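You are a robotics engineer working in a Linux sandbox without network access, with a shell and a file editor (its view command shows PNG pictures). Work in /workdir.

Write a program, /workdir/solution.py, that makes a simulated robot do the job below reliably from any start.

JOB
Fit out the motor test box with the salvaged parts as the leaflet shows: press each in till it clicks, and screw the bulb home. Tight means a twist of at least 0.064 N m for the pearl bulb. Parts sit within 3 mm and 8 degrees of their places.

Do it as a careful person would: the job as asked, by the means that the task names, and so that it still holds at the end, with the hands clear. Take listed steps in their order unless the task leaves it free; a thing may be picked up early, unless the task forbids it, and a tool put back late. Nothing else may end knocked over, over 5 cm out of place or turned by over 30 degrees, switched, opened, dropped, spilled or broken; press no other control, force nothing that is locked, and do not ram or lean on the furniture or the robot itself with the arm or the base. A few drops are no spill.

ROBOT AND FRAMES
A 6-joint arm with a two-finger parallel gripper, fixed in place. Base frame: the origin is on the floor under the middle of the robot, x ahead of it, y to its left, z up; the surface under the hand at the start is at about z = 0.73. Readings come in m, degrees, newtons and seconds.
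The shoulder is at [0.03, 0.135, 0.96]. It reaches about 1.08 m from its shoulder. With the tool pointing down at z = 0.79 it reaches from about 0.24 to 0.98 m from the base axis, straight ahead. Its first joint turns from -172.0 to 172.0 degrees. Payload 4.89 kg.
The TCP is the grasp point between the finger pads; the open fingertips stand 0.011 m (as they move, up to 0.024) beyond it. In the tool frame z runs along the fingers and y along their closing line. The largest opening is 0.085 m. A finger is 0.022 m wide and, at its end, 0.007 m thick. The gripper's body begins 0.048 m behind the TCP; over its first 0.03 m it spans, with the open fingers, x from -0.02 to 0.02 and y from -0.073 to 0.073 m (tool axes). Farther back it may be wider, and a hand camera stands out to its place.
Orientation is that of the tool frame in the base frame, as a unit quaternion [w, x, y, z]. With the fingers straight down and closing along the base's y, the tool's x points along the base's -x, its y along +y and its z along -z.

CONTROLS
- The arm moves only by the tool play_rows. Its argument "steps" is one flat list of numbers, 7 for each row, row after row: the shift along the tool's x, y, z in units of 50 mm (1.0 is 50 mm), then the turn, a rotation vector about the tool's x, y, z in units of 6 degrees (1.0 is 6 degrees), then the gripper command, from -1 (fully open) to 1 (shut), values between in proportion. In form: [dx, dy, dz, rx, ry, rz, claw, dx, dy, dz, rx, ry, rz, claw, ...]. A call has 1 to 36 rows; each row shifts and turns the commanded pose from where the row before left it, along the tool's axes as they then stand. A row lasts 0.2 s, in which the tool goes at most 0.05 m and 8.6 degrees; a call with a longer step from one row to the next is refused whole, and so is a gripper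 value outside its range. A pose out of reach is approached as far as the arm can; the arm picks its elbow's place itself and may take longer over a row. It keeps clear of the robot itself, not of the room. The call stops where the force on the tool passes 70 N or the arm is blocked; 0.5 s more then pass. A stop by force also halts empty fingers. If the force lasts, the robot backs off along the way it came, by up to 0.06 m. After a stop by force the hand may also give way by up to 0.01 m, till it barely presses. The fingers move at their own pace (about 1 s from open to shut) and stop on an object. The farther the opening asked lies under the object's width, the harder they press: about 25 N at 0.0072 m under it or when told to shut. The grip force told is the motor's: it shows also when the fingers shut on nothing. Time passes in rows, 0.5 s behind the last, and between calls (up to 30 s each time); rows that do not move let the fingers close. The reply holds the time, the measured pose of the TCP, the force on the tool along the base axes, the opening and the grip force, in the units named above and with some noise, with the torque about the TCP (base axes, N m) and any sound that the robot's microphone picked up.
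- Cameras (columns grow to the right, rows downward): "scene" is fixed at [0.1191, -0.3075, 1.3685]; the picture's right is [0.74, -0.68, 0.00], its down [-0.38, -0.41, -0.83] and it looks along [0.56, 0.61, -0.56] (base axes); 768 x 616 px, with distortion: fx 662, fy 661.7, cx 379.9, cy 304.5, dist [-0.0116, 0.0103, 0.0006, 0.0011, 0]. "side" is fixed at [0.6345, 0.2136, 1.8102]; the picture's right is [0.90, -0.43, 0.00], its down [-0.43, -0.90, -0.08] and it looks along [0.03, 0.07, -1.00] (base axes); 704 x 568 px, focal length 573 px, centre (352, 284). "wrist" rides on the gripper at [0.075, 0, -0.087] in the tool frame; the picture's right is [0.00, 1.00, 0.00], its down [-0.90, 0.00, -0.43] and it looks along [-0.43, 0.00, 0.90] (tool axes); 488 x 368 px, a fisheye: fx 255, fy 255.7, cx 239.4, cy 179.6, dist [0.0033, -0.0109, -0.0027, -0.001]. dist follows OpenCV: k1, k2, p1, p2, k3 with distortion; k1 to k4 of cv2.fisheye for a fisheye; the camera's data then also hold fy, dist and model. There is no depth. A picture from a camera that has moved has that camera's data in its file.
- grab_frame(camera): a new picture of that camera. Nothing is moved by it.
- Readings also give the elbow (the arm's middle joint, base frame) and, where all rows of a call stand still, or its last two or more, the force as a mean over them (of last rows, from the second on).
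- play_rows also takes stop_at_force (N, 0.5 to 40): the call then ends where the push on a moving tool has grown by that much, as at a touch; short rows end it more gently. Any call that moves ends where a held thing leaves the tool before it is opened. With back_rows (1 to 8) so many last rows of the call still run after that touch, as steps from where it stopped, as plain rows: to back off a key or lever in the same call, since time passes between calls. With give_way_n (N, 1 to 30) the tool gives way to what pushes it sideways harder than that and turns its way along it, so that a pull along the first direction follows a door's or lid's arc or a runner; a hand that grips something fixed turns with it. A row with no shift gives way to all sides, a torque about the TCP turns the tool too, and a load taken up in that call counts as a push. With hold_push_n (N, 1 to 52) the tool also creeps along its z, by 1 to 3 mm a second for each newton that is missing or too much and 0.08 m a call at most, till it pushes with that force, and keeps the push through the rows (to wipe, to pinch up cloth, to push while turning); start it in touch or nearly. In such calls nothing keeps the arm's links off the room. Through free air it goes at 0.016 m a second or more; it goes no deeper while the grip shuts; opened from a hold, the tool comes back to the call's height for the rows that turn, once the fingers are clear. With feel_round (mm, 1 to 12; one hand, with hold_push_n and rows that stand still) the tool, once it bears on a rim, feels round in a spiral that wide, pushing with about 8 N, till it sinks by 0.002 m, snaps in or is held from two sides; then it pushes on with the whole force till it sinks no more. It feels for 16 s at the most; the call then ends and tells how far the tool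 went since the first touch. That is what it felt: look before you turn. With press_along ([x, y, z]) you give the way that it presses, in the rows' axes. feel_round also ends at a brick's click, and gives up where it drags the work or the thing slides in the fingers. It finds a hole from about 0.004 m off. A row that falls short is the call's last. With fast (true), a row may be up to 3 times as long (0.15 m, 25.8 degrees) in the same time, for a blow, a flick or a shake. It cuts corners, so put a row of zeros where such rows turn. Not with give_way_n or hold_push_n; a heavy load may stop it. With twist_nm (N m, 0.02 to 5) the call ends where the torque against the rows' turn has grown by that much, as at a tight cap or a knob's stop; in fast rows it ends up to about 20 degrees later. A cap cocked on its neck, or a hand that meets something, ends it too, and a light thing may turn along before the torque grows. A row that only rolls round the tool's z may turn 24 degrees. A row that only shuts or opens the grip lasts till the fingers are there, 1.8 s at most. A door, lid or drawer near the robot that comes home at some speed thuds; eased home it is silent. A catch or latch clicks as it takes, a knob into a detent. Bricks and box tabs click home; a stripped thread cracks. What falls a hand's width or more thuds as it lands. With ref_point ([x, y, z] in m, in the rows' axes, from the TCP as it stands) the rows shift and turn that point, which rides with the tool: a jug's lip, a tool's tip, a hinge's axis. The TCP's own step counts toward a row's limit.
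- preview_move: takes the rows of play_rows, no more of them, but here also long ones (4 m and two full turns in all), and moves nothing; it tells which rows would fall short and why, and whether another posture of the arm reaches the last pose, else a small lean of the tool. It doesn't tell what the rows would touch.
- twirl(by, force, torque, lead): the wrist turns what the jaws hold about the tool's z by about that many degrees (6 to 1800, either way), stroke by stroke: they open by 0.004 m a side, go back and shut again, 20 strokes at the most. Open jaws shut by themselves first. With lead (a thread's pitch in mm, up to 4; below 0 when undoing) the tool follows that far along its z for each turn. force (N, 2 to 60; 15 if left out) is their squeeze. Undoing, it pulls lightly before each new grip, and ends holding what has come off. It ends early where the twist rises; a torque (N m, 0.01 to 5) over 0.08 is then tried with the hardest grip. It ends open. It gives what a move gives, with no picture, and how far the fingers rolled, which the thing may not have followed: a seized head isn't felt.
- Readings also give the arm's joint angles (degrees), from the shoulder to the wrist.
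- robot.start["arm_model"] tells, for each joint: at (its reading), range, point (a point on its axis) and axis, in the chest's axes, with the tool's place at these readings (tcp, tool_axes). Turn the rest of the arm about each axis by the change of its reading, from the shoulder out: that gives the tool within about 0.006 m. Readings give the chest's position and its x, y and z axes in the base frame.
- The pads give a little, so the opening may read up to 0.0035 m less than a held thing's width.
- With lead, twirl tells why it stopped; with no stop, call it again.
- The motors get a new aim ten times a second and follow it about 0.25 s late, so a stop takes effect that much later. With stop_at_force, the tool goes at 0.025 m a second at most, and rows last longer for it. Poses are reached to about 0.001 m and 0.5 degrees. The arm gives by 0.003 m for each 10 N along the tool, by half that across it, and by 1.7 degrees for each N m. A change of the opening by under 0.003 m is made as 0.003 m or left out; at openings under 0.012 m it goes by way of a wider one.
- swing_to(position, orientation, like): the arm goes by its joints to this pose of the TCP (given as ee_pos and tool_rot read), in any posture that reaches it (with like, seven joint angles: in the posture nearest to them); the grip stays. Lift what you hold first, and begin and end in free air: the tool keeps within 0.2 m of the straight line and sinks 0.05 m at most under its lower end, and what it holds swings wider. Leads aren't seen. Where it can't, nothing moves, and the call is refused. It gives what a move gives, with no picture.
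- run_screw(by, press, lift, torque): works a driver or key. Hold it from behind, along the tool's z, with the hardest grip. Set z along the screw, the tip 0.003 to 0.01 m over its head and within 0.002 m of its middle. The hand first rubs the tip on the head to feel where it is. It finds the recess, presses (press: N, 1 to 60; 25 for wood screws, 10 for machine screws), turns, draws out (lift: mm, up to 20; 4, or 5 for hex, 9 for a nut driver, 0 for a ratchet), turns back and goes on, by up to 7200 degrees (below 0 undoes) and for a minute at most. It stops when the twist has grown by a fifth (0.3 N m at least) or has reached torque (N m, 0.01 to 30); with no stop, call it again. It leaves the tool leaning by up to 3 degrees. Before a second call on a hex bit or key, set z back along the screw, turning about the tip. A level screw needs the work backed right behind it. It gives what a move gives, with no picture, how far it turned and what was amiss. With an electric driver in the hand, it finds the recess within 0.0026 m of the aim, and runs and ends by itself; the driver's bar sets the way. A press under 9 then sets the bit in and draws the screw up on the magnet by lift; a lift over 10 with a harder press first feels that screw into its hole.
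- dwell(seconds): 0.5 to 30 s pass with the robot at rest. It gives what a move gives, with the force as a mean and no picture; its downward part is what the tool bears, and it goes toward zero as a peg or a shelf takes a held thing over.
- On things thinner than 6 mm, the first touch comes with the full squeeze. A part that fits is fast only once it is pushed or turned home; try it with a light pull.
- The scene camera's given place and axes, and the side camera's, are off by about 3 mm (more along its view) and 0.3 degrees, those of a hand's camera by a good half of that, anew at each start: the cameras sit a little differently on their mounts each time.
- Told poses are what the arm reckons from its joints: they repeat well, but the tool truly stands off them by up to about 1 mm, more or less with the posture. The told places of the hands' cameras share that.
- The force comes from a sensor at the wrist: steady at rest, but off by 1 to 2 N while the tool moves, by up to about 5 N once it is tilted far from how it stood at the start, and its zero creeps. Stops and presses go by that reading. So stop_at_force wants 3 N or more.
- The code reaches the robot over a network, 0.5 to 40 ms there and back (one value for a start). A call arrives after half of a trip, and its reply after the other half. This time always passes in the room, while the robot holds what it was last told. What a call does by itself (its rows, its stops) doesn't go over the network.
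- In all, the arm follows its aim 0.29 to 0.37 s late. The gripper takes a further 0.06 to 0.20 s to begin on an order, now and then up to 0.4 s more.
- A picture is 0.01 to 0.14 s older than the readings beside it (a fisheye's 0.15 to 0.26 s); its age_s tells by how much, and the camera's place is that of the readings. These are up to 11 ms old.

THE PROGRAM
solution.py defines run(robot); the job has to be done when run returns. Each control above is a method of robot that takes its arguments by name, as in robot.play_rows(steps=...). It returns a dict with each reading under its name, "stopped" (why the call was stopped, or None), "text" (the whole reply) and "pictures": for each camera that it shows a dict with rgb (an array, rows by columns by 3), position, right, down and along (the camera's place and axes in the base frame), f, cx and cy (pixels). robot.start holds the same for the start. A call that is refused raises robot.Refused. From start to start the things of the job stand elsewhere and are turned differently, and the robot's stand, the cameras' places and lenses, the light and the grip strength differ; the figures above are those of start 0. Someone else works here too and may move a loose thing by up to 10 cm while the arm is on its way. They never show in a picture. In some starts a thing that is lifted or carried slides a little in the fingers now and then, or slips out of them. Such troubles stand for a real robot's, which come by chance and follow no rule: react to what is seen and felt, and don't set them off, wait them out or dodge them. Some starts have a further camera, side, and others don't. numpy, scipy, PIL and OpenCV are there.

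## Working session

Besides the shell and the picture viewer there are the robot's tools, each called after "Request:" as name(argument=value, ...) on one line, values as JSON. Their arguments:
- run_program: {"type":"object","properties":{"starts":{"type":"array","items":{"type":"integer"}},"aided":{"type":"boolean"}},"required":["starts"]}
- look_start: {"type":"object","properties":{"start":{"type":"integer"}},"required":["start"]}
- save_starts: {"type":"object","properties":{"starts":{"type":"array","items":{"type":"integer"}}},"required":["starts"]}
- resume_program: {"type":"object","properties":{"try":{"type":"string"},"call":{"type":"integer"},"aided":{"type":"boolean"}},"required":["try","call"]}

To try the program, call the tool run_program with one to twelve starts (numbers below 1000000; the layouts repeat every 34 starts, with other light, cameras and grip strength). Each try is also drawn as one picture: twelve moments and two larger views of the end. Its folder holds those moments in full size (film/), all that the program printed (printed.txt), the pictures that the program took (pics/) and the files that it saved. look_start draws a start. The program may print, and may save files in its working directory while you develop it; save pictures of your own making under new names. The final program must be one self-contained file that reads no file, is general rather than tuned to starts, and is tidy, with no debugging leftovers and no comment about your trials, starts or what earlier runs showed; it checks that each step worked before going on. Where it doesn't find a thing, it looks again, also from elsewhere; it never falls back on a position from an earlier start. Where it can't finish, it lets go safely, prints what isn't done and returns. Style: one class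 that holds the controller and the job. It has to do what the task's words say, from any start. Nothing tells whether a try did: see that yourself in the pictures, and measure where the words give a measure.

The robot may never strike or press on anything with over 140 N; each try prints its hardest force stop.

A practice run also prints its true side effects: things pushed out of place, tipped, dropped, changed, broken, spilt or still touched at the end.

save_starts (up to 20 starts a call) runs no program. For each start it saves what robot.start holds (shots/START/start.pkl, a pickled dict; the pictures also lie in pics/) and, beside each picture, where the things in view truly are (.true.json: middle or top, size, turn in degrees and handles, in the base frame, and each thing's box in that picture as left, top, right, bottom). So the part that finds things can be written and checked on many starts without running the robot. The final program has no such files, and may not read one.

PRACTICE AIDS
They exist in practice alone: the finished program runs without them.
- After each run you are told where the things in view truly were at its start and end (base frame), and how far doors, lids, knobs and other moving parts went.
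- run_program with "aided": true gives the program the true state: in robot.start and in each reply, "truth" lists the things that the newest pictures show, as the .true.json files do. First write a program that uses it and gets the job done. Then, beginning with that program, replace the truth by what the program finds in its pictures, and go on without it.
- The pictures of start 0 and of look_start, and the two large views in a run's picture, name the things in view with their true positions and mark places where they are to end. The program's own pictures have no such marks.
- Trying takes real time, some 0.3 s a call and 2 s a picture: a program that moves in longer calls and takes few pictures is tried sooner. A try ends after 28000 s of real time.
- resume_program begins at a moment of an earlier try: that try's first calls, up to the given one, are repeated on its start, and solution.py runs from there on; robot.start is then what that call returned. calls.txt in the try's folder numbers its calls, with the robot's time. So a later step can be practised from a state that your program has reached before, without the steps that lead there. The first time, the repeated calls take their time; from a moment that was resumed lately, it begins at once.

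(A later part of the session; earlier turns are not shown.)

Request:
run_program(starts=[157,158,159,162,163,164,165,166,167,168,170,203])

```text
start 157: the program ran to its end; ended at 947 s after 469 calls; force stops 0; side effects: none; picture: runs/049_start157/film.png
truly, at the start (base frame, m): porcelain fuse middle [0.709, 0.056, 0.764], turned -90.0 degrees; porcelain fuse middle [0.657, 0.516, 0.752], turned -76.0 degrees; porcelain fuse middle [0.708, -0.122, 0.75], turned 7.0 degrees; black relay middle [0.666, 0.469, 0.762], turned 173.0 degrees; blue relay middle [0.739, -0.033, 0.761], turned -20.0 degrees; grey capacitor middle [0.751, 0.66, 0.747], turned 6.0 degrees; yellow capacitor middle [0.766, 0.072, 0.755], turned -132.0 degrees; green pilot light middle [0.591, 0.602, 0.753], turned -48.0 degrees; red jumper link middle [0.836, 0.608, 0.748], turned -139.0 degrees; red jumper link middle [0.638, 0.012, 0.76], turned 86.0 degrees; pearl bulb middle [0.8, 0.485, 0.778], turned -90.0 degrees
truly, at the end (base frame, m): porcelain fuse middle [0.716, 0.336, 0.799], turned -90.0 degrees; porcelain fuse middle [0.716, 0.28, 0.799], turned 90.0 degrees; porcelain fuse middle [0.716, 0.392, 0.799], turned -90.0 degrees; black relay middle [0.716, 0.215, 0.799], turned -90.0 degrees; blue relay middle [0.716, 0.148, 0.798], turned -90.0 degrees; grey capacitor middle [0.783, 0.291, 0.813], turned 91.0 degrees; yellow capacitor middle [0.783, 0.216, 0.807], turned 90.0 degrees; green pilot light middle [0.783, 0.148, 0.802], turned 90.0 degrees; red jumper link middle [0.653, 0.364, 0.797], turned 90.0 degrees; red jumper link middle [0.653, 0.182, 0.797], turned 90.0 degrees; pearl bulb middle [0.783, 0.375, 0.82], turned -90.0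 degrees; motor test box middle [0.721, 0.27, 0.773], turned -90.0 degrees; fittings board middle [0.71, 0.27, 0.745], turned -90.0 degrees; leaflet middle [0.982, 0.261, 0.863], turned -88.0 degrees
grey capacitor: it has turned between the fingers
All parts are home and the bulb is tight.

start 158: the program ran to its end; ended at 782 s after 366 calls; force stops 0; side effects: none; picture: runs/049_start158/film.png
truly, at the start (base frame, m): porcelain fuse middle [0.638, 0.165, 0.764], turned 167.0 degrees; porcelain fuse middle [0.48, 0.665, 0.752], turned 101.0 degrees; porcelain fuse middle [0.815, 0.017, 0.752], turned 37.0 degrees; black relay middle [0.66, 0.585, 0.764], turned -90.0 degrees; blue relay middle [0.799, 0.118, 0.761], turned 43.0 degrees; grey capacitor middle [0.818, 0.688, 0.764], turned -112.0 degrees; yellow capacitor middle [0.75, 0.155, 0.772], turned 0.0 degrees; green pilot light middle [0.539, 0.367, 0.765], turned -119.0 degrees; red jumper link middle [0.634, 0.689, 0.76], turned 23.0 degrees; red jumper link middle [0.58, 0.188, 0.76], turned -10.0 degrees; pearl bulb middle [0.75, 0.585, 0.778], turned -90.0 degrees; motor test box middle [0.67, 0.37, 0.773], turned -90.0 degrees; fittings board middle [0.66, 0.37, 0.745], turned -90.0 degrees
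truly, at the end (base frame, m): porcelain fuse middle [0.665, 0.436, 0.8], turned 90.0 degrees; porcelain fuse middle [0.665, 0.492, 0.799], turned -90.0 degrees; porcelain fuse middle [0.665, 0.38, 0.799], turned 90.0 degrees; black relay middle [0.665, 0.315, 0.799], turned -90.0 degrees; blue relay middle [0.666, 0.248, 0.798], turned -90.0 degrees; grey capacitor middle [0.732, 0.39, 0.813], turned -89.0 degrees; yellow capacitor middle [0.732, 0.315, 0.807], turned -90.0 degrees; green pilot light middle [0.733, 0.249, 0.802], turned 90.0 degrees; red jumper link middle [0.602, 0.282, 0.797], turned -90.0 degrees; red jumper link middle [0.602, 0.464, 0.797], turned -90.0 degrees; pearl bulb middle [0.732, 0.475, 0.82], turned -90.0 degrees; motor test box middle [0.67, 0.37, 0.773], turned -90.0 degrees; fittings board middle [0.66, 0.37, 0.745], turned -90.0 degrees; leaflet middle [0.923, 0.412, 0.863], turned -89.0 degrees
All parts are home and the bulb is tight.

start 159: the program ran to its end; ended at 1006 s after 493 calls; force stops 0; side effects: none; picture: runs/049_start159/film.png
truly, at the start (base frame, m): porcelain fuse middle [0.61, 0.205, 0.764], turned -90.0 degrees; porcelain fuse middle [0.422, 0.593, 0.74], turned 16.0 degrees; porcelain fuse middle [0.67, 0.171, 0.752], turned 40.0 degrees; black relay middle [0.61, 0.635, 0.764], turned -90.0 degrees; blue relay middle [0.607, 0.081, 0.749], turned -15.0 degrees; grey capacitor middle [0.589, 0.801, 0.747], turned -3.0 degrees; yellow capacitor middle [0.7, 0.205, 0.772], turned 0.0 degrees; green pilot light middle [0.459, 0.319, 0.753], turned 89.0 degrees; red jumper link middle [0.646, 0.732, 0.76], turned 28.0 degrees; red jumper link middle [0.49, 0.202, 0.76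], turned -42.0 degrees; pearl bulb middle [0.666, 0.618, 0.778], turned -175.0 degrees
truly, at the end (base frame, m): porcelain fuse middle [0.616, 0.486, 0.799], turned -90.0 degrees; porcelain fuse middle [0.616, 0.542, 0.8], turned -90.0 degrees; porcelain fuse middle [0.616, 0.43, 0.8], turned 90.0 degrees; black relay middle [0.616, 0.365, 0.799], turned -90.0 degrees; blue relay middle [0.616, 0.298, 0.798], turned -90.0 degrees; grey capacitor middle [0.683, 0.44, 0.813], turned 89.0 degrees; yellow capacitor middle [0.683, 0.365, 0.807], turned -90.0 degrees; green pilot light middle [0.683, 0.298, 0.802], turned 90.0 degrees; red jumper link middle [0.553, 0.514, 0.797], turned -90.0 degrees; red jumper link middle [0.553, 0.332, 0.797], turned -90.0 degrees; pearl bulb middle [0.683, 0.525, 0.82], turned -125.0 degrees; motor test box middle [0.621, 0.42, 0.773], turned -90.0 degrees; fittings board middle [0.61, 0.42, 0.745], turned -90.0 degrees; leaflet middle [0.879, 0.422, 0.863], turned -89.0 degrees
pilot light: it has turned between the fingers
All parts are home and the bulb is tight.

start 162: the program ran to its end; ended at 870 s after 403 calls; force stops 0; side effects: none; picture: runs/049_start162/film.png
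truly, at the start (base frame, m): porcelain fuse middle [0.61, 0.055, 0.764], turned -90.0 degrees; porcelain fuse middle [0.41, 0.57, 0.74], turned -70.0 degrees; porcelain fuse middle [0.766, -0.061, 0.743], turned -27.0 degrees; black relay middle [0.557, 0.479, 0.756], turned -94.0 degrees; blue relay middle [0.654, -0.064, 0.749], turned 178.0 degrees; grey capacitor middle [0.745, 0.541, 0.776], turned 102.0 degrees; yellow capacitor middle [0.779, 0.272, 0.755], turned -91.0 degrees; green pilot light middle [0.399, 0.24, 0.742], turned 110.0 degrees; red jumper link middle [0.575, 0.627, 0.736], turned 4.0 degrees; red jumper link middle [0.521, -0.027, 0.76], turned 19.0 degrees; pearl bulb middle [0.659, 0.475, 0.778], turned -1.0 degrees; motor test box middle [0.62, 0.27, 0.773], turned -90.0 degrees; fittings board middle [0.61, 0.27, 0.745], turned -90.0 degrees
truly, at the end (base frame, m): porcelain fuse middle [0.616, 0.336, 0.799], turned -90.0 degrees; porcelain fuse middle [0.616, 0.392, 0.799], turned -90.0 degrees; porcelain fuse middle [0.615, 0.28, 0.799], turned 90.0 degrees; black relay middle [0.615, 0.215, 0.799], turned -90.0 degrees; blue relay middle [0.615, 0.148, 0.798], turned -90.0 degrees; grey capacitor middle [0.683, 0.29, 0.813], turned -91.0 degrees; yellow capacitor middle [0.682, 0.215, 0.807], turned -91.0 degrees; green pilot light middle [0.682, 0.148, 0.802], turned 90.0 degrees; red jumper link middle [0.552, 0.182, 0.797], turned -90.0 degrees; red jumper link middle [0.552, 0.364, 0.797], turned -90.0 degrees; pearl bulb middle [0.682, 0.375, 0.82], turned 0.0 degrees; motor test box middle [0.62, 0.27, 0.773], turned -90.0 degrees; fittings board middle [0.61, 0.27, 0.745], turned -90.0 degrees; leaflet middle [0.88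, 0.27, 0.863], turned -90.0 degrees
All parts are home and the bulb is tight.

start 163: the program ran to its end; ended at 1199 s after 584 calls; force stops 0; side effects: none; picture: runs/049_start163/film.png
truly, at the start (base frame, m): porcelain fuse middle [0.823, 0.072, 0.743], turned 179.0 degrees; porcelain fuse middle [0.464, 0.295, 0.74], turned -38.0 degrees; porcelain fuse middle [0.664, -0.133, 0.752], turned 83.0 degrees; black relay middle [0.7, 0.301, 0.756], turned 103.0 degrees; blue relay middle [0.708, -0.178, 0.761], turned -89.0 degrees; grey capacitor middle [0.588, 0.523, 0.747], turned 154.0 degrees; yellow capacitor middle [0.75, -0.095, 0.772], turned 0.0 degrees; green pilot light middle [0.479, 0.373, 0.753], turned 125.0 degrees; red jumper link middle [0.812, 0.441, 0.748], turned -79.0 degrees; red jumper link middle [0.6, -0.26, 0.736], turned -64.0 degrees; pearl bulb middle [0.75, 0.335, 0.778], turned -90.0 degrees
truly, at the end (base frame, m): porcelain fuse middle [0.666, 0.242, 0.799], turned 90.0 degrees; porcelain fuse middle [0.666, 0.13, 0.8], turned 90.0 degrees; porcelain fuse middle [0.666, 0.186, 0.8], turned 90.0 degrees; black relay middle [0.666, 0.065, 0.799], turned -89.0 degrees; blue relay middle [0.666, -0.002, 0.798], turned -90.0 degrees; grey capacitor middle [0.733, 0.14, 0.813], turned 89.0 degrees; yellow capacitor middle [0.733, 0.065, 0.807], turned 90.0 degrees; green pilot light middle [0.733, -0.002, 0.802], turned -90.0 degrees; red jumper link middle [0.603, 0.214, 0.797], turned 90.0 degrees; red jumper link middle [0.603, 0.032, 0.797], turned 90.0 degrees; pearl bulb middle [0.733, 0.225, 0.82], turned -90.0 degrees; motor test box middle [0.671, 0.12, 0.773], turned -90.0 degrees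; fittings board middle [0.66, 0.12, 0.745], turned -90.0 degrees; leaflet middle [0.935, 0.01, 0.863], turned -90.0 degrees
fuse: it has moved
fuse: it slipped out of the fingers
yellow capacitor: it did not go into its socket
All parts are home and the bulb is tight.

start 164: the program ran to its end; ended at 827 s after 392 calls; force stops 0; side effects: none; picture: runs/049_start164/film.png
truly, at the start (base frame, m): porcelain fuse middle [0.61, -0.045, 0.764], turned -90.0 degrees; porcelain fuse middle [0.461, 0.539, 0.752], turned 26.0 degrees; porcelain fuse middle [0.521, -0.22, 0.75], turned 134.0 degrees; black relay middle [0.57, 0.376, 0.762], turned -93.0 degrees; blue relay middle [0.807, -0.094, 0.742], turned 62.0 degrees; grey capacitor middle [0.661, 0.444, 0.759], turned 172.0 degrees; yellow capacitor middle [0.7, -0.045, 0.772], turned 0.0 degrees; green pilot light middle [0.47, 0.38, 0.765], turned -109.0 degrees; red jumper link middle [0.768, 0.439, 0.748], turned -115.0 degrees; red jumper link middle [0.48, 0.028, 0.76], turned 80.0 degrees; pearl bulb middle [0.7, 0.385, 0.778], turned -90.0 degrees; motor test box middle [0.62, 0.17, 0.773], turned -90.0 degrees; fittings board middle [0.61, 0.17, 0.745], turned -90.0 degrees
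truly, at the end (base frame, m): porcelain fuse middle [0.615, 0.236, 0.799], turned -90.0 degrees; porcelain fuse middle [0.615, 0.18, 0.799], turned -90.0 degrees; porcelain fuse middle [0.615, 0.292, 0.799], turned -90.0 degrees; black relay middle [0.615, 0.115, 0.799], turned -90.0 degrees; blue relay middle [0.615, 0.048, 0.798], turned -90.0 degrees; grey capacitor middle [0.682, 0.19, 0.813], turned 91.0 degrees; yellow capacitor middle [0.682, 0.115, 0.807], turned -90.0 degrees; green pilot light middle [0.682, 0.048, 0.802], turned -90.0 degrees; red jumper link middle [0.552, 0.082, 0.797], turned 90.0 degrees; red jumper link middle [0.552, 0.264, 0.797], turned -90.0 degrees; pearl bulb middle [0.682, 0.275, 0.82], turned -90.0 degrees; motor test box middle [0.62, 0.17, 0.773], turned -90.0 degrees; fittings board middle [0.61, 0.17, 0.745], turned -90.0 degrees; leaflet middle [0.87, 0.16, 0.863], turned -89.0 degrees
All parts are home and the bulb is tight.

start 165: the program ran to its end; ended at 717 s after 368 calls; force stops 0; side effects: none; picture: runs/049_start165/film.png
truly, at the start (base frame, m): porcelain fuse middle [0.61, 0.255, 0.764], turned -90.0 degrees; porcelain fuse middle [0.45, 0.727, 0.747], turned 9.0 degrees; porcelain fuse middle [0.582, 0.199, 0.755], turned -37.0 degrees; black relay middle [0.61, 0.685, 0.764], turned -90.0 degrees; blue relay middle [0.653, 0.184, 0.761], turned -87.0 degrees; grey capacitor middle [0.747, 0.762, 0.776], turned 93.0 degrees; yellow capacitor middle [0.7, 0.255, 0.772], turned 0.0 degrees; green pilot light middle [0.473, 0.576, 0.765], turned 3.0 degrees; red jumper link middle [0.576, 0.75, 0.76], turned -94.0 degrees; red jumper link middle [0.446, 0.236, 0.748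], turned 41.0 degrees; pearl bulb middle [0.7, 0.685, 0.778], turned -90.0 degrees
truly, at the end (base frame, m): porcelain fuse middle [0.616, 0.536, 0.8], turned -90.0 degrees; porcelain fuse middle [0.615, 0.592, 0.799], turned 90.0 degrees; porcelain fuse middle [0.615, 0.48, 0.799], turned -90.0 degrees; black relay middle [0.616, 0.415, 0.799], turned -90.0 degrees; blue relay middle [0.616, 0.348, 0.798], turned -90.0 degrees; grey capacitor middle [0.683, 0.49, 0.813], turned 91.0 degrees; yellow capacitor middle [0.683, 0.415, 0.807], turned -90.0 degrees; green pilot light middle [0.683, 0.349, 0.802], turned -90.0 degrees; red jumper link middle [0.552, 0.564, 0.797], turned 90.0 degrees; red jumper link middle [0.553, 0.382, 0.797], turned -90.0 degrees; pearl bulb middle [0.682, 0.575, 0.82], turned -90.0 degrees; motor test box middle [0.62, 0.47, 0.773], turned -90.0 degrees; fittings board middle [0.61, 0.47, 0.745], turned -90.0 degrees; leaflet middle [0.883, 0.504, 0.863], turned -90.0 degrees
All parts are home and the bulb is tight.

start 166: the program ran to its end; ended at 838 s after 416 calls; force stops 0; side effects: none; picture: runs/049_start166/film.png
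truly, at the start (base frame, m): porcelain fuse middle [0.61, 0.055, 0.764], turned -90.0 degrees; porcelain fuse middle [0.391, 0.393, 0.74], turned 93.0 degrees; porcelain fuse middle [0.636, -0.066, 0.75], turned 65.0 degrees; black relay middle [0.61, 0.485, 0.764], turned -90.0 degrees; blue relay middle [0.582, 0.003, 0.761], turned 149.0 degrees; grey capacitor middle [0.74, 0.563, 0.776], turned -85.0 degrees; yellow capacitor middle [0.7, 0.055, 0.772], turned 0.0 degrees; green pilot light middle [0.46, 0.492, 0.753], turned 82.0 degrees; red jumper link middle [0.584, 0.609, 0.748], turned 26.0 degrees; red jumper link middle [0.476, 0.139, 0.76], turned 28.0 degrees; pearl bulb middle [0.7, 0.485, 0.778], turned -90.0 degrees
truly, at the end (base frame, m): porcelain fuse middle [0.616, 0.337, 0.8], turned -90.0 degrees; porcelain fuse middle [0.616, 0.281, 0.8], turned -90.0 degrees; porcelain fuse middle [0.615, 0.393, 0.799], turned -90.0 degrees; black relay middle [0.616, 0.216, 0.799], turned -90.0 degrees; blue relay middle [0.616, 0.149, 0.798], turned -90.0 degrees; grey capacitor middle [0.682, 0.291, 0.813], turned 90.0 degrees; yellow capacitor middle [0.683, 0.216, 0.807], turned -89.0 degrees; green pilot light middle [0.683, 0.149, 0.802], turned 90.0 degrees; red jumper link middle [0.553, 0.183, 0.797], turned -90.0 degrees; red jumper link middle [0.552, 0.365, 0.797], turned -90.0 degrees; pearl bulb middle [0.682, 0.376, 0.82], turned -90.0 degrees; motor test box middle [0.621, 0.271, 0.773], turned -90.0 degrees; fittings board middle [0.61, 0.27, 0.745], turned -90.0 degrees; leaflet middle [0.879, 0.294, 0.863], turned -92.0 degrees
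yellow capacitor: it slipped out of the fingers
All parts are home and the bulb is tight.

start 167: the program ran to its end; ended at 881 s after 439 calls; force stops 0; side effects: none; picture: runs/049_start167/film.png
truly, at the start (base frame, m): porcelain fuse middle [0.61, -0.044, 0.764], turned -89.0 degrees; porcelain fuse middle [0.469, 0.544, 0.752], turned 7.0 degrees; porcelain fuse middle [0.619, -0.076, 0.755], turned 90.0 degrees; black relay middle [0.579, 0.365, 0.762], turned -164.0 degrees; blue relay middle [0.74, -0.189, 0.741], turned 101.0 degrees; grey capacitor middle [0.646, 0.543, 0.747], turned 14.0 degrees; yellow capacitor middle [0.7, -0.045, 0.772], turned 0.0 degrees; green pilot light middle [0.406, 0.352, 0.742], turned 148.0 degrees; red jumper link middle [0.801, 0.452, 0.736], turned -97.0 degrees; red jumper link middle [0.488, 0.267, 0.76], turned -66.0 degrees; pearl bulb middle [0.645, 0.368, 0.778], turned -172.0 degrees; motor test box middle [0.62, 0.17, 0.773], turned -90.0 degrees; fittings board middle [0.61, 0.17, 0.745], turned -90.0 degrees; leaflet middle [0.875, 0.198, 0.863], turned -89.0 degrees
truly, at the end (base frame, m): porcelain fuse middle [0.616, 0.18, 0.799], turned -90.0 degrees; porcelain fuse middle [0.616, 0.292, 0.799], turned -90.0 degrees; porcelain fuse middle [0.616, 0.236, 0.8], turned 90.0 degrees; black relay middle [0.616, 0.115, 0.799], turned -90.0 degrees; blue relay middle [0.616, 0.048, 0.798], turned -90.0 degrees; grey capacitor middle [0.683, 0.19, 0.813], turned -89.0 degrees; yellow capacitor middle [0.683, 0.115, 0.807], turned -90.0 degrees; green pilot light middle [0.683, 0.048, 0.802], turned 90.0 degrees; red jumper link middle [0.553, 0.082, 0.797], turned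 -90.0 degrees; red jumper link middle [0.553, 0.264, 0.797], turned -90.0 degrees; pearl bulb middle [0.683, 0.275, 0.82], turned -175.0 degrees; motor test box middle [0.621, 0.17, 0.773], turned -90.0 degrees; fittings board middle [0.61, 0.17, 0.745], turned -90.0 degrees; leaflet middle [0.875, 0.198, 0.863], turned -89.0 degrees
All parts are home and the bulb is tight.

start 168: the program ran to its end; ended at 909 s after 450 calls; force stops 0; side effects: none; picture: runs/049_start168/film.png
truly, at the start (base frame, m): porcelain fuse middle [0.572, 0.156, 0.765], turned -90.0 degrees; porcelain fuse middle [0.564, 0.595, 0.752], turned 61.0 degrees; porcelain fuse middle [0.736, -0.009, 0.74], turned -32.0 degrees; black relay middle [0.61, 0.585, 0.764], turned -90.0 degrees; blue relay middle [0.595, 0.108, 0.761], turned 99.0 degrees; grey capacitor middle [0.771, 0.744, 0.747], turned -15.0 degrees; yellow capacitor middle [0.747, 0.175, 0.77], turned 134.0 degrees; green pilot light middle [0.43, 0.595, 0.753], turned 90.0 degrees; red jumper link middle [0.566, 0.72, 0.736], turned 31.0 degrees; red jumper link middle [0.551, 0.053, 0.76], turned -143.0 degrees; pearl bulb middle [0.7, 0.585, 0.778], turned -90.0 degrees
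truly, at the end (base frame, m): porcelain fuse middle [0.616, 0.38, 0.8], turned -90.0 degrees; porcelain fuse middle [0.615, 0.436, 0.8], turned 90.0 degrees; porcelain fuse middle [0.615, 0.492, 0.799], turned 90.0 degrees; black relay middle [0.615, 0.315, 0.799], turned -90.0 degrees; blue relay middle [0.615, 0.248, 0.798], turned -90.0 degrees; grey capacitor middle [0.682, 0.39, 0.813], turned -91.0 degrees; yellow capacitor middle [0.682, 0.315, 0.807], turned 90.0 degrees; green pilot light middle [0.682, 0.249, 0.802], turned -90.0 degrees; red jumper link middle [0.552, 0.465, 0.797], turned 90.0 degrees; red jumper link middle [0.552, 0.283, 0.797], turned -90.0 degrees; pearl bulb middle [0.682, 0.475, 0.82], turned -90.0 degrees; motor test box middle [0.62, 0.37, 0.773], turned -90.0 degrees; fittings board middle [0.61, 0.37, 0.745], turned -90.0 degrees; leaflet middle [0.881, 0.395, 0.863], turned -90.0 degrees
All parts are home and the bulb is tight.

start 170: the program ran to its end; ended at 902 s after 427 calls; force stops 0; side effects: none; picture: runs/049_start170/film.png
truly, at the start (base frame, m): porcelain fuse middle [0.817, 0.063, 0.741], turned -3.0 degrees; porcelain fuse middle [0.479, 0.614, 0.752], turned -130.0 degrees; porcelain fuse middle [0.811, -0.037, 0.75], turned 12.0 degrees; black relay middle [0.707, 0.474, 0.756], turned 25.0 degrees; blue relay middle [0.742, -0.085, 0.742], turned -4.0 degrees; grey capacitor middle [0.705, 0.574, 0.776], turned -144.0 degrees; yellow capacitor middle [0.679, 0.089, 0.768], turned 60.0 degrees; green pilot light middle [0.551, 0.532, 0.757], turned -9.0 degrees; red jumper link middle [0.635, 0.634, 0.736], turned 24.0 degrees; red jumper link middle [0.476, 0.07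, 0.748], turned -57.0 degrees; pearl bulb middle [0.75, 0.485, 0.778], turned -90.0 degrees; motor test box middle [0.67, 0.27, 0.773], turned -90.0 degrees; fittings board middle [0.66, 0.27, 0.745], turned -90.0 degrees
truly, at the end (base frame, m): porcelain fuse middle [0.665, 0.392, 0.8], turned 90.0 degrees; porcelain fuse middle [0.666, 0.28, 0.799], turned 90.0 degrees; porcelain fuse middle [0.665, 0.336, 0.799], turned -90.0 degrees; black relay middle [0.665, 0.215, 0.799], turned -90.0 degrees; blue relay middle [0.666, 0.148, 0.798], turned -90.0 degrees; grey capacitor middle [0.732, 0.29, 0.813], turned 91.0 degrees; yellow capacitor middle [0.732, 0.215, 0.807], turned -89.0 degrees; green pilot light middle [0.732, 0.148, 0.802], turned 90.0 degrees; red jumper link middle [0.602, 0.364, 0.797], turned -91.0 degrees; red jumper link middle [0.602, 0.182, 0.797], turned 90.0 degrees; pearl bulb middle [0.732, 0.375, 0.82], turned -90.0 degrees; motor test box middle [0.67, 0.27, 0.773], turned -90.0 degrees; fittings board middle [0.66, 0.27, 0.745], turned -90.0 degrees; leaflet middle [0.928, 0.353, 0.863], turned -93.0 degrees
All parts are home and the bulb is tight.

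start 203: the program ran to its end; ended at 952 s after 442 calls; force stops 0; side effects: none; picture: runs/049_start203/film.png
truly, at the start (base frame, m): porcelain fuse middle [0.558, -0.229, 0.752], turned -68.0 degrees; porcelain fuse middle [0.488, 0.192, 0.755], turned 4.0 degrees; porcelain fuse middle [0.804, -0.337, 0.752], turned -94.0 degrees; black relay middle [0.61, 0.185, 0.764], turned -90.0 degrees; blue relay middle [0.653, -0.306, 0.761], turned -141.0 degrees; grey capacitor middle [0.808, 0.223, 0.747], turned 50.0 degrees; yellow capacitor middle [0.774, -0.2, 0.753], turned 91.0 degrees; green pilot light middle [0.488, 0.115, 0.765], turned 176.0 degrees; red jumper link middle [0.575, 0.241, 0.76], turned -135.0 degrees; red jumper link middle [0.473, -0.028, 0.76], turned 100.0 degrees; pearl bulb middle [0.7, 0.185, 0.778], turned -90.0 degrees
truly, at the end (base frame, m): porcelain fuse middle [0.616, 0.036, 0.799], turned -90.0 degrees; porcelain fuse middle [0.615, -0.02, 0.799], turned -90.0 degrees; porcelain fuse middle [0.615, 0.092, 0.799], turned 90.0 degrees; black relay middle [0.615, -0.085, 0.799], turned -90.0 degrees; blue relay middle [0.616, -0.152, 0.798], turned -91.0 degrees; grey capacitor middle [0.683, -0.01, 0.813], turned 90.0 degrees; yellow capacitor middle [0.682, -0.085, 0.807], turned 90.0 degrees; green pilot light middle [0.683, -0.152, 0.802], turned -90.0 degrees; red jumper link middle [0.553, -0.118, 0.797], turned 90.0 degrees; red jumper link middle [0.552, 0.064, 0.797], turned -90.0 degrees; pearl bulb middle [0.682, 0.075, 0.82], turned -90.0 degrees; motor test box middle [0.62, -0.03, 0.773], turned -90.0 degrees; fittings board middle [0.61, -0.03, 0.745], turned -90.0 degrees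; leaflet middle [0.88, -0.03, 0.863], turned -90.0 degrees
blue relay: it has moved
All parts are home and the bulb is tight.
```

```bash
cd /workdir && cp solution.py solution_049.py; sed -n '/== bulb/,$p' runs/047_start148/log.txt | cut -c1-230; tail -60 runs/047_start148/calls.txt | tr '\n' ';'; grep -h twirl runs/04[17]*/log.txt | sed 's/.*gers rolled/rolled/'
```

```text
[389 802 p90] == bulb
[396 815 p93]   measure 3 views q0.64 lead inf at [ 79.9 215.2  12.3] ERR [ 0.4 -0.9 -1.1] tilt 0/0 yaw -0
[396 815 p93]   pick -> socket worth 0.19 width 45 lean 7,7
[399 824 p94]   lies_there True q0.60 shift 0.3 ERR [ 0.4 -0.9 -1.1] tilt 0/0 yaw -0
[404 834 p95]   in hand q0.46 shift 0.9 ERR [-0.1  0.2 -0.8] tilt 0/0 yaw 8 
[406 838 p95]       play_rows {'stop_at_force': 4} stopped in row 8: the force on the tool changed by as much as was aske ('opening', 0.0442)
[408 840 p95] == bulb
[415 851 p98]   measure 3 views q0.53 lead 23 at [ 62.4 105.4  62. ] ERR [-0.2 -0.  -1.8] tilt 0/0 yaw 8
[415 851 p98]   screw_home
[420 926 p98]       twirl {'by': 1440, 'force': 15, 'torque': 0.075, 'lead': 3.6} the twist at the wrist rose to the torque asked for ('mean force', [0.13, -0.75, 0.41]) ('opening', 0.064) ('gers rolled', 701.0)
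[454 963 p101]   measure 3 views q0.54 lead 9 at [ 62.5 104.9  54.8] ERR [-0.3  0.4 -1.6] tilt 0/0 yaw 8
[455 966 p101] !! All parts are home and the bulb is tight.
[455 966 p101] !! sim 966 real 1190 cpu 87 mem 330
396 814.8 s grab_frame;397 821.0 s play_rows;398 824.5 s play_rows;399 824.6 s grab_frame;400 827.2 s play_rows;401 829.3 s play_rows;402 831.8 s play_rows;403 834.0 s play_rows;404 834.0 s grab_frame;405 835.2 s play_rows;406 837.5 s play_rows;407 839.0 s play_rows;408 840.3 s play_rows;409 841.6 s play_rows;410 843.0 s play_rows;411 843.0 s grab_frame;412 846.7 s play_rows;413 846.7 s grab_frame;414 850.7 s play_rows;415 850.7 s grab_frame;416 853.7 s play_rows;417 855.0 s play_rows;418 860.5 s play_rows;419 863.0 s play_rows;420 925.9 s twirl;421 928.0 s play_rows;422 928.9 s play_rows;423 929.8 s play_rows;424 930.7 s play_rows;425 931.6 s play_rows;426 932.5 s play_rows;427 933.4 s play_rows;428 934.3 s play_rows;429 935.2 s play_rows;430 936.1 s play_rows;431 937.0 s play_rows;432 937.9 s play_rows;433 938.8 s play_rows;434 939.7 s play_rows;435 940.6 s play_rows;436 941.5 s play_rows;437 942.4 s play_rows;438 943.3 s play_rows;439 944.2 s play_rows;440 945.1 s play_rows;441 946.0 s play_rows;442 946.9 s play_rows;443 947.8 s play_rows;444 948.7 s play_rows;445 949.6 s play_rows;446 950.9 s play_rows;447 952.4 s play_rows;448 953.8 s play_rows;449 955.1 s play_rows;450 955.2 s grab_frame;451 958.8 s play_rows;452 958.8 s grab_frame;453 962.8 s play_rows;454 962.9 s grab_frame;455 965.6 s play_rows;rolled', 692.0)
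rolled', 701.0)
rolled', 712.0)
rolled', 0.0)
rolled', 701.0)
rolled', 0.0)
rolled', 692.0)
rolled', 710.0)
rolled', 710.0)
rolled', 701.0)
rolled', 0.0)
rolled', 710.0)
rolled', 692.0)
rolled', 701.0)
rolled', 717.0)
```

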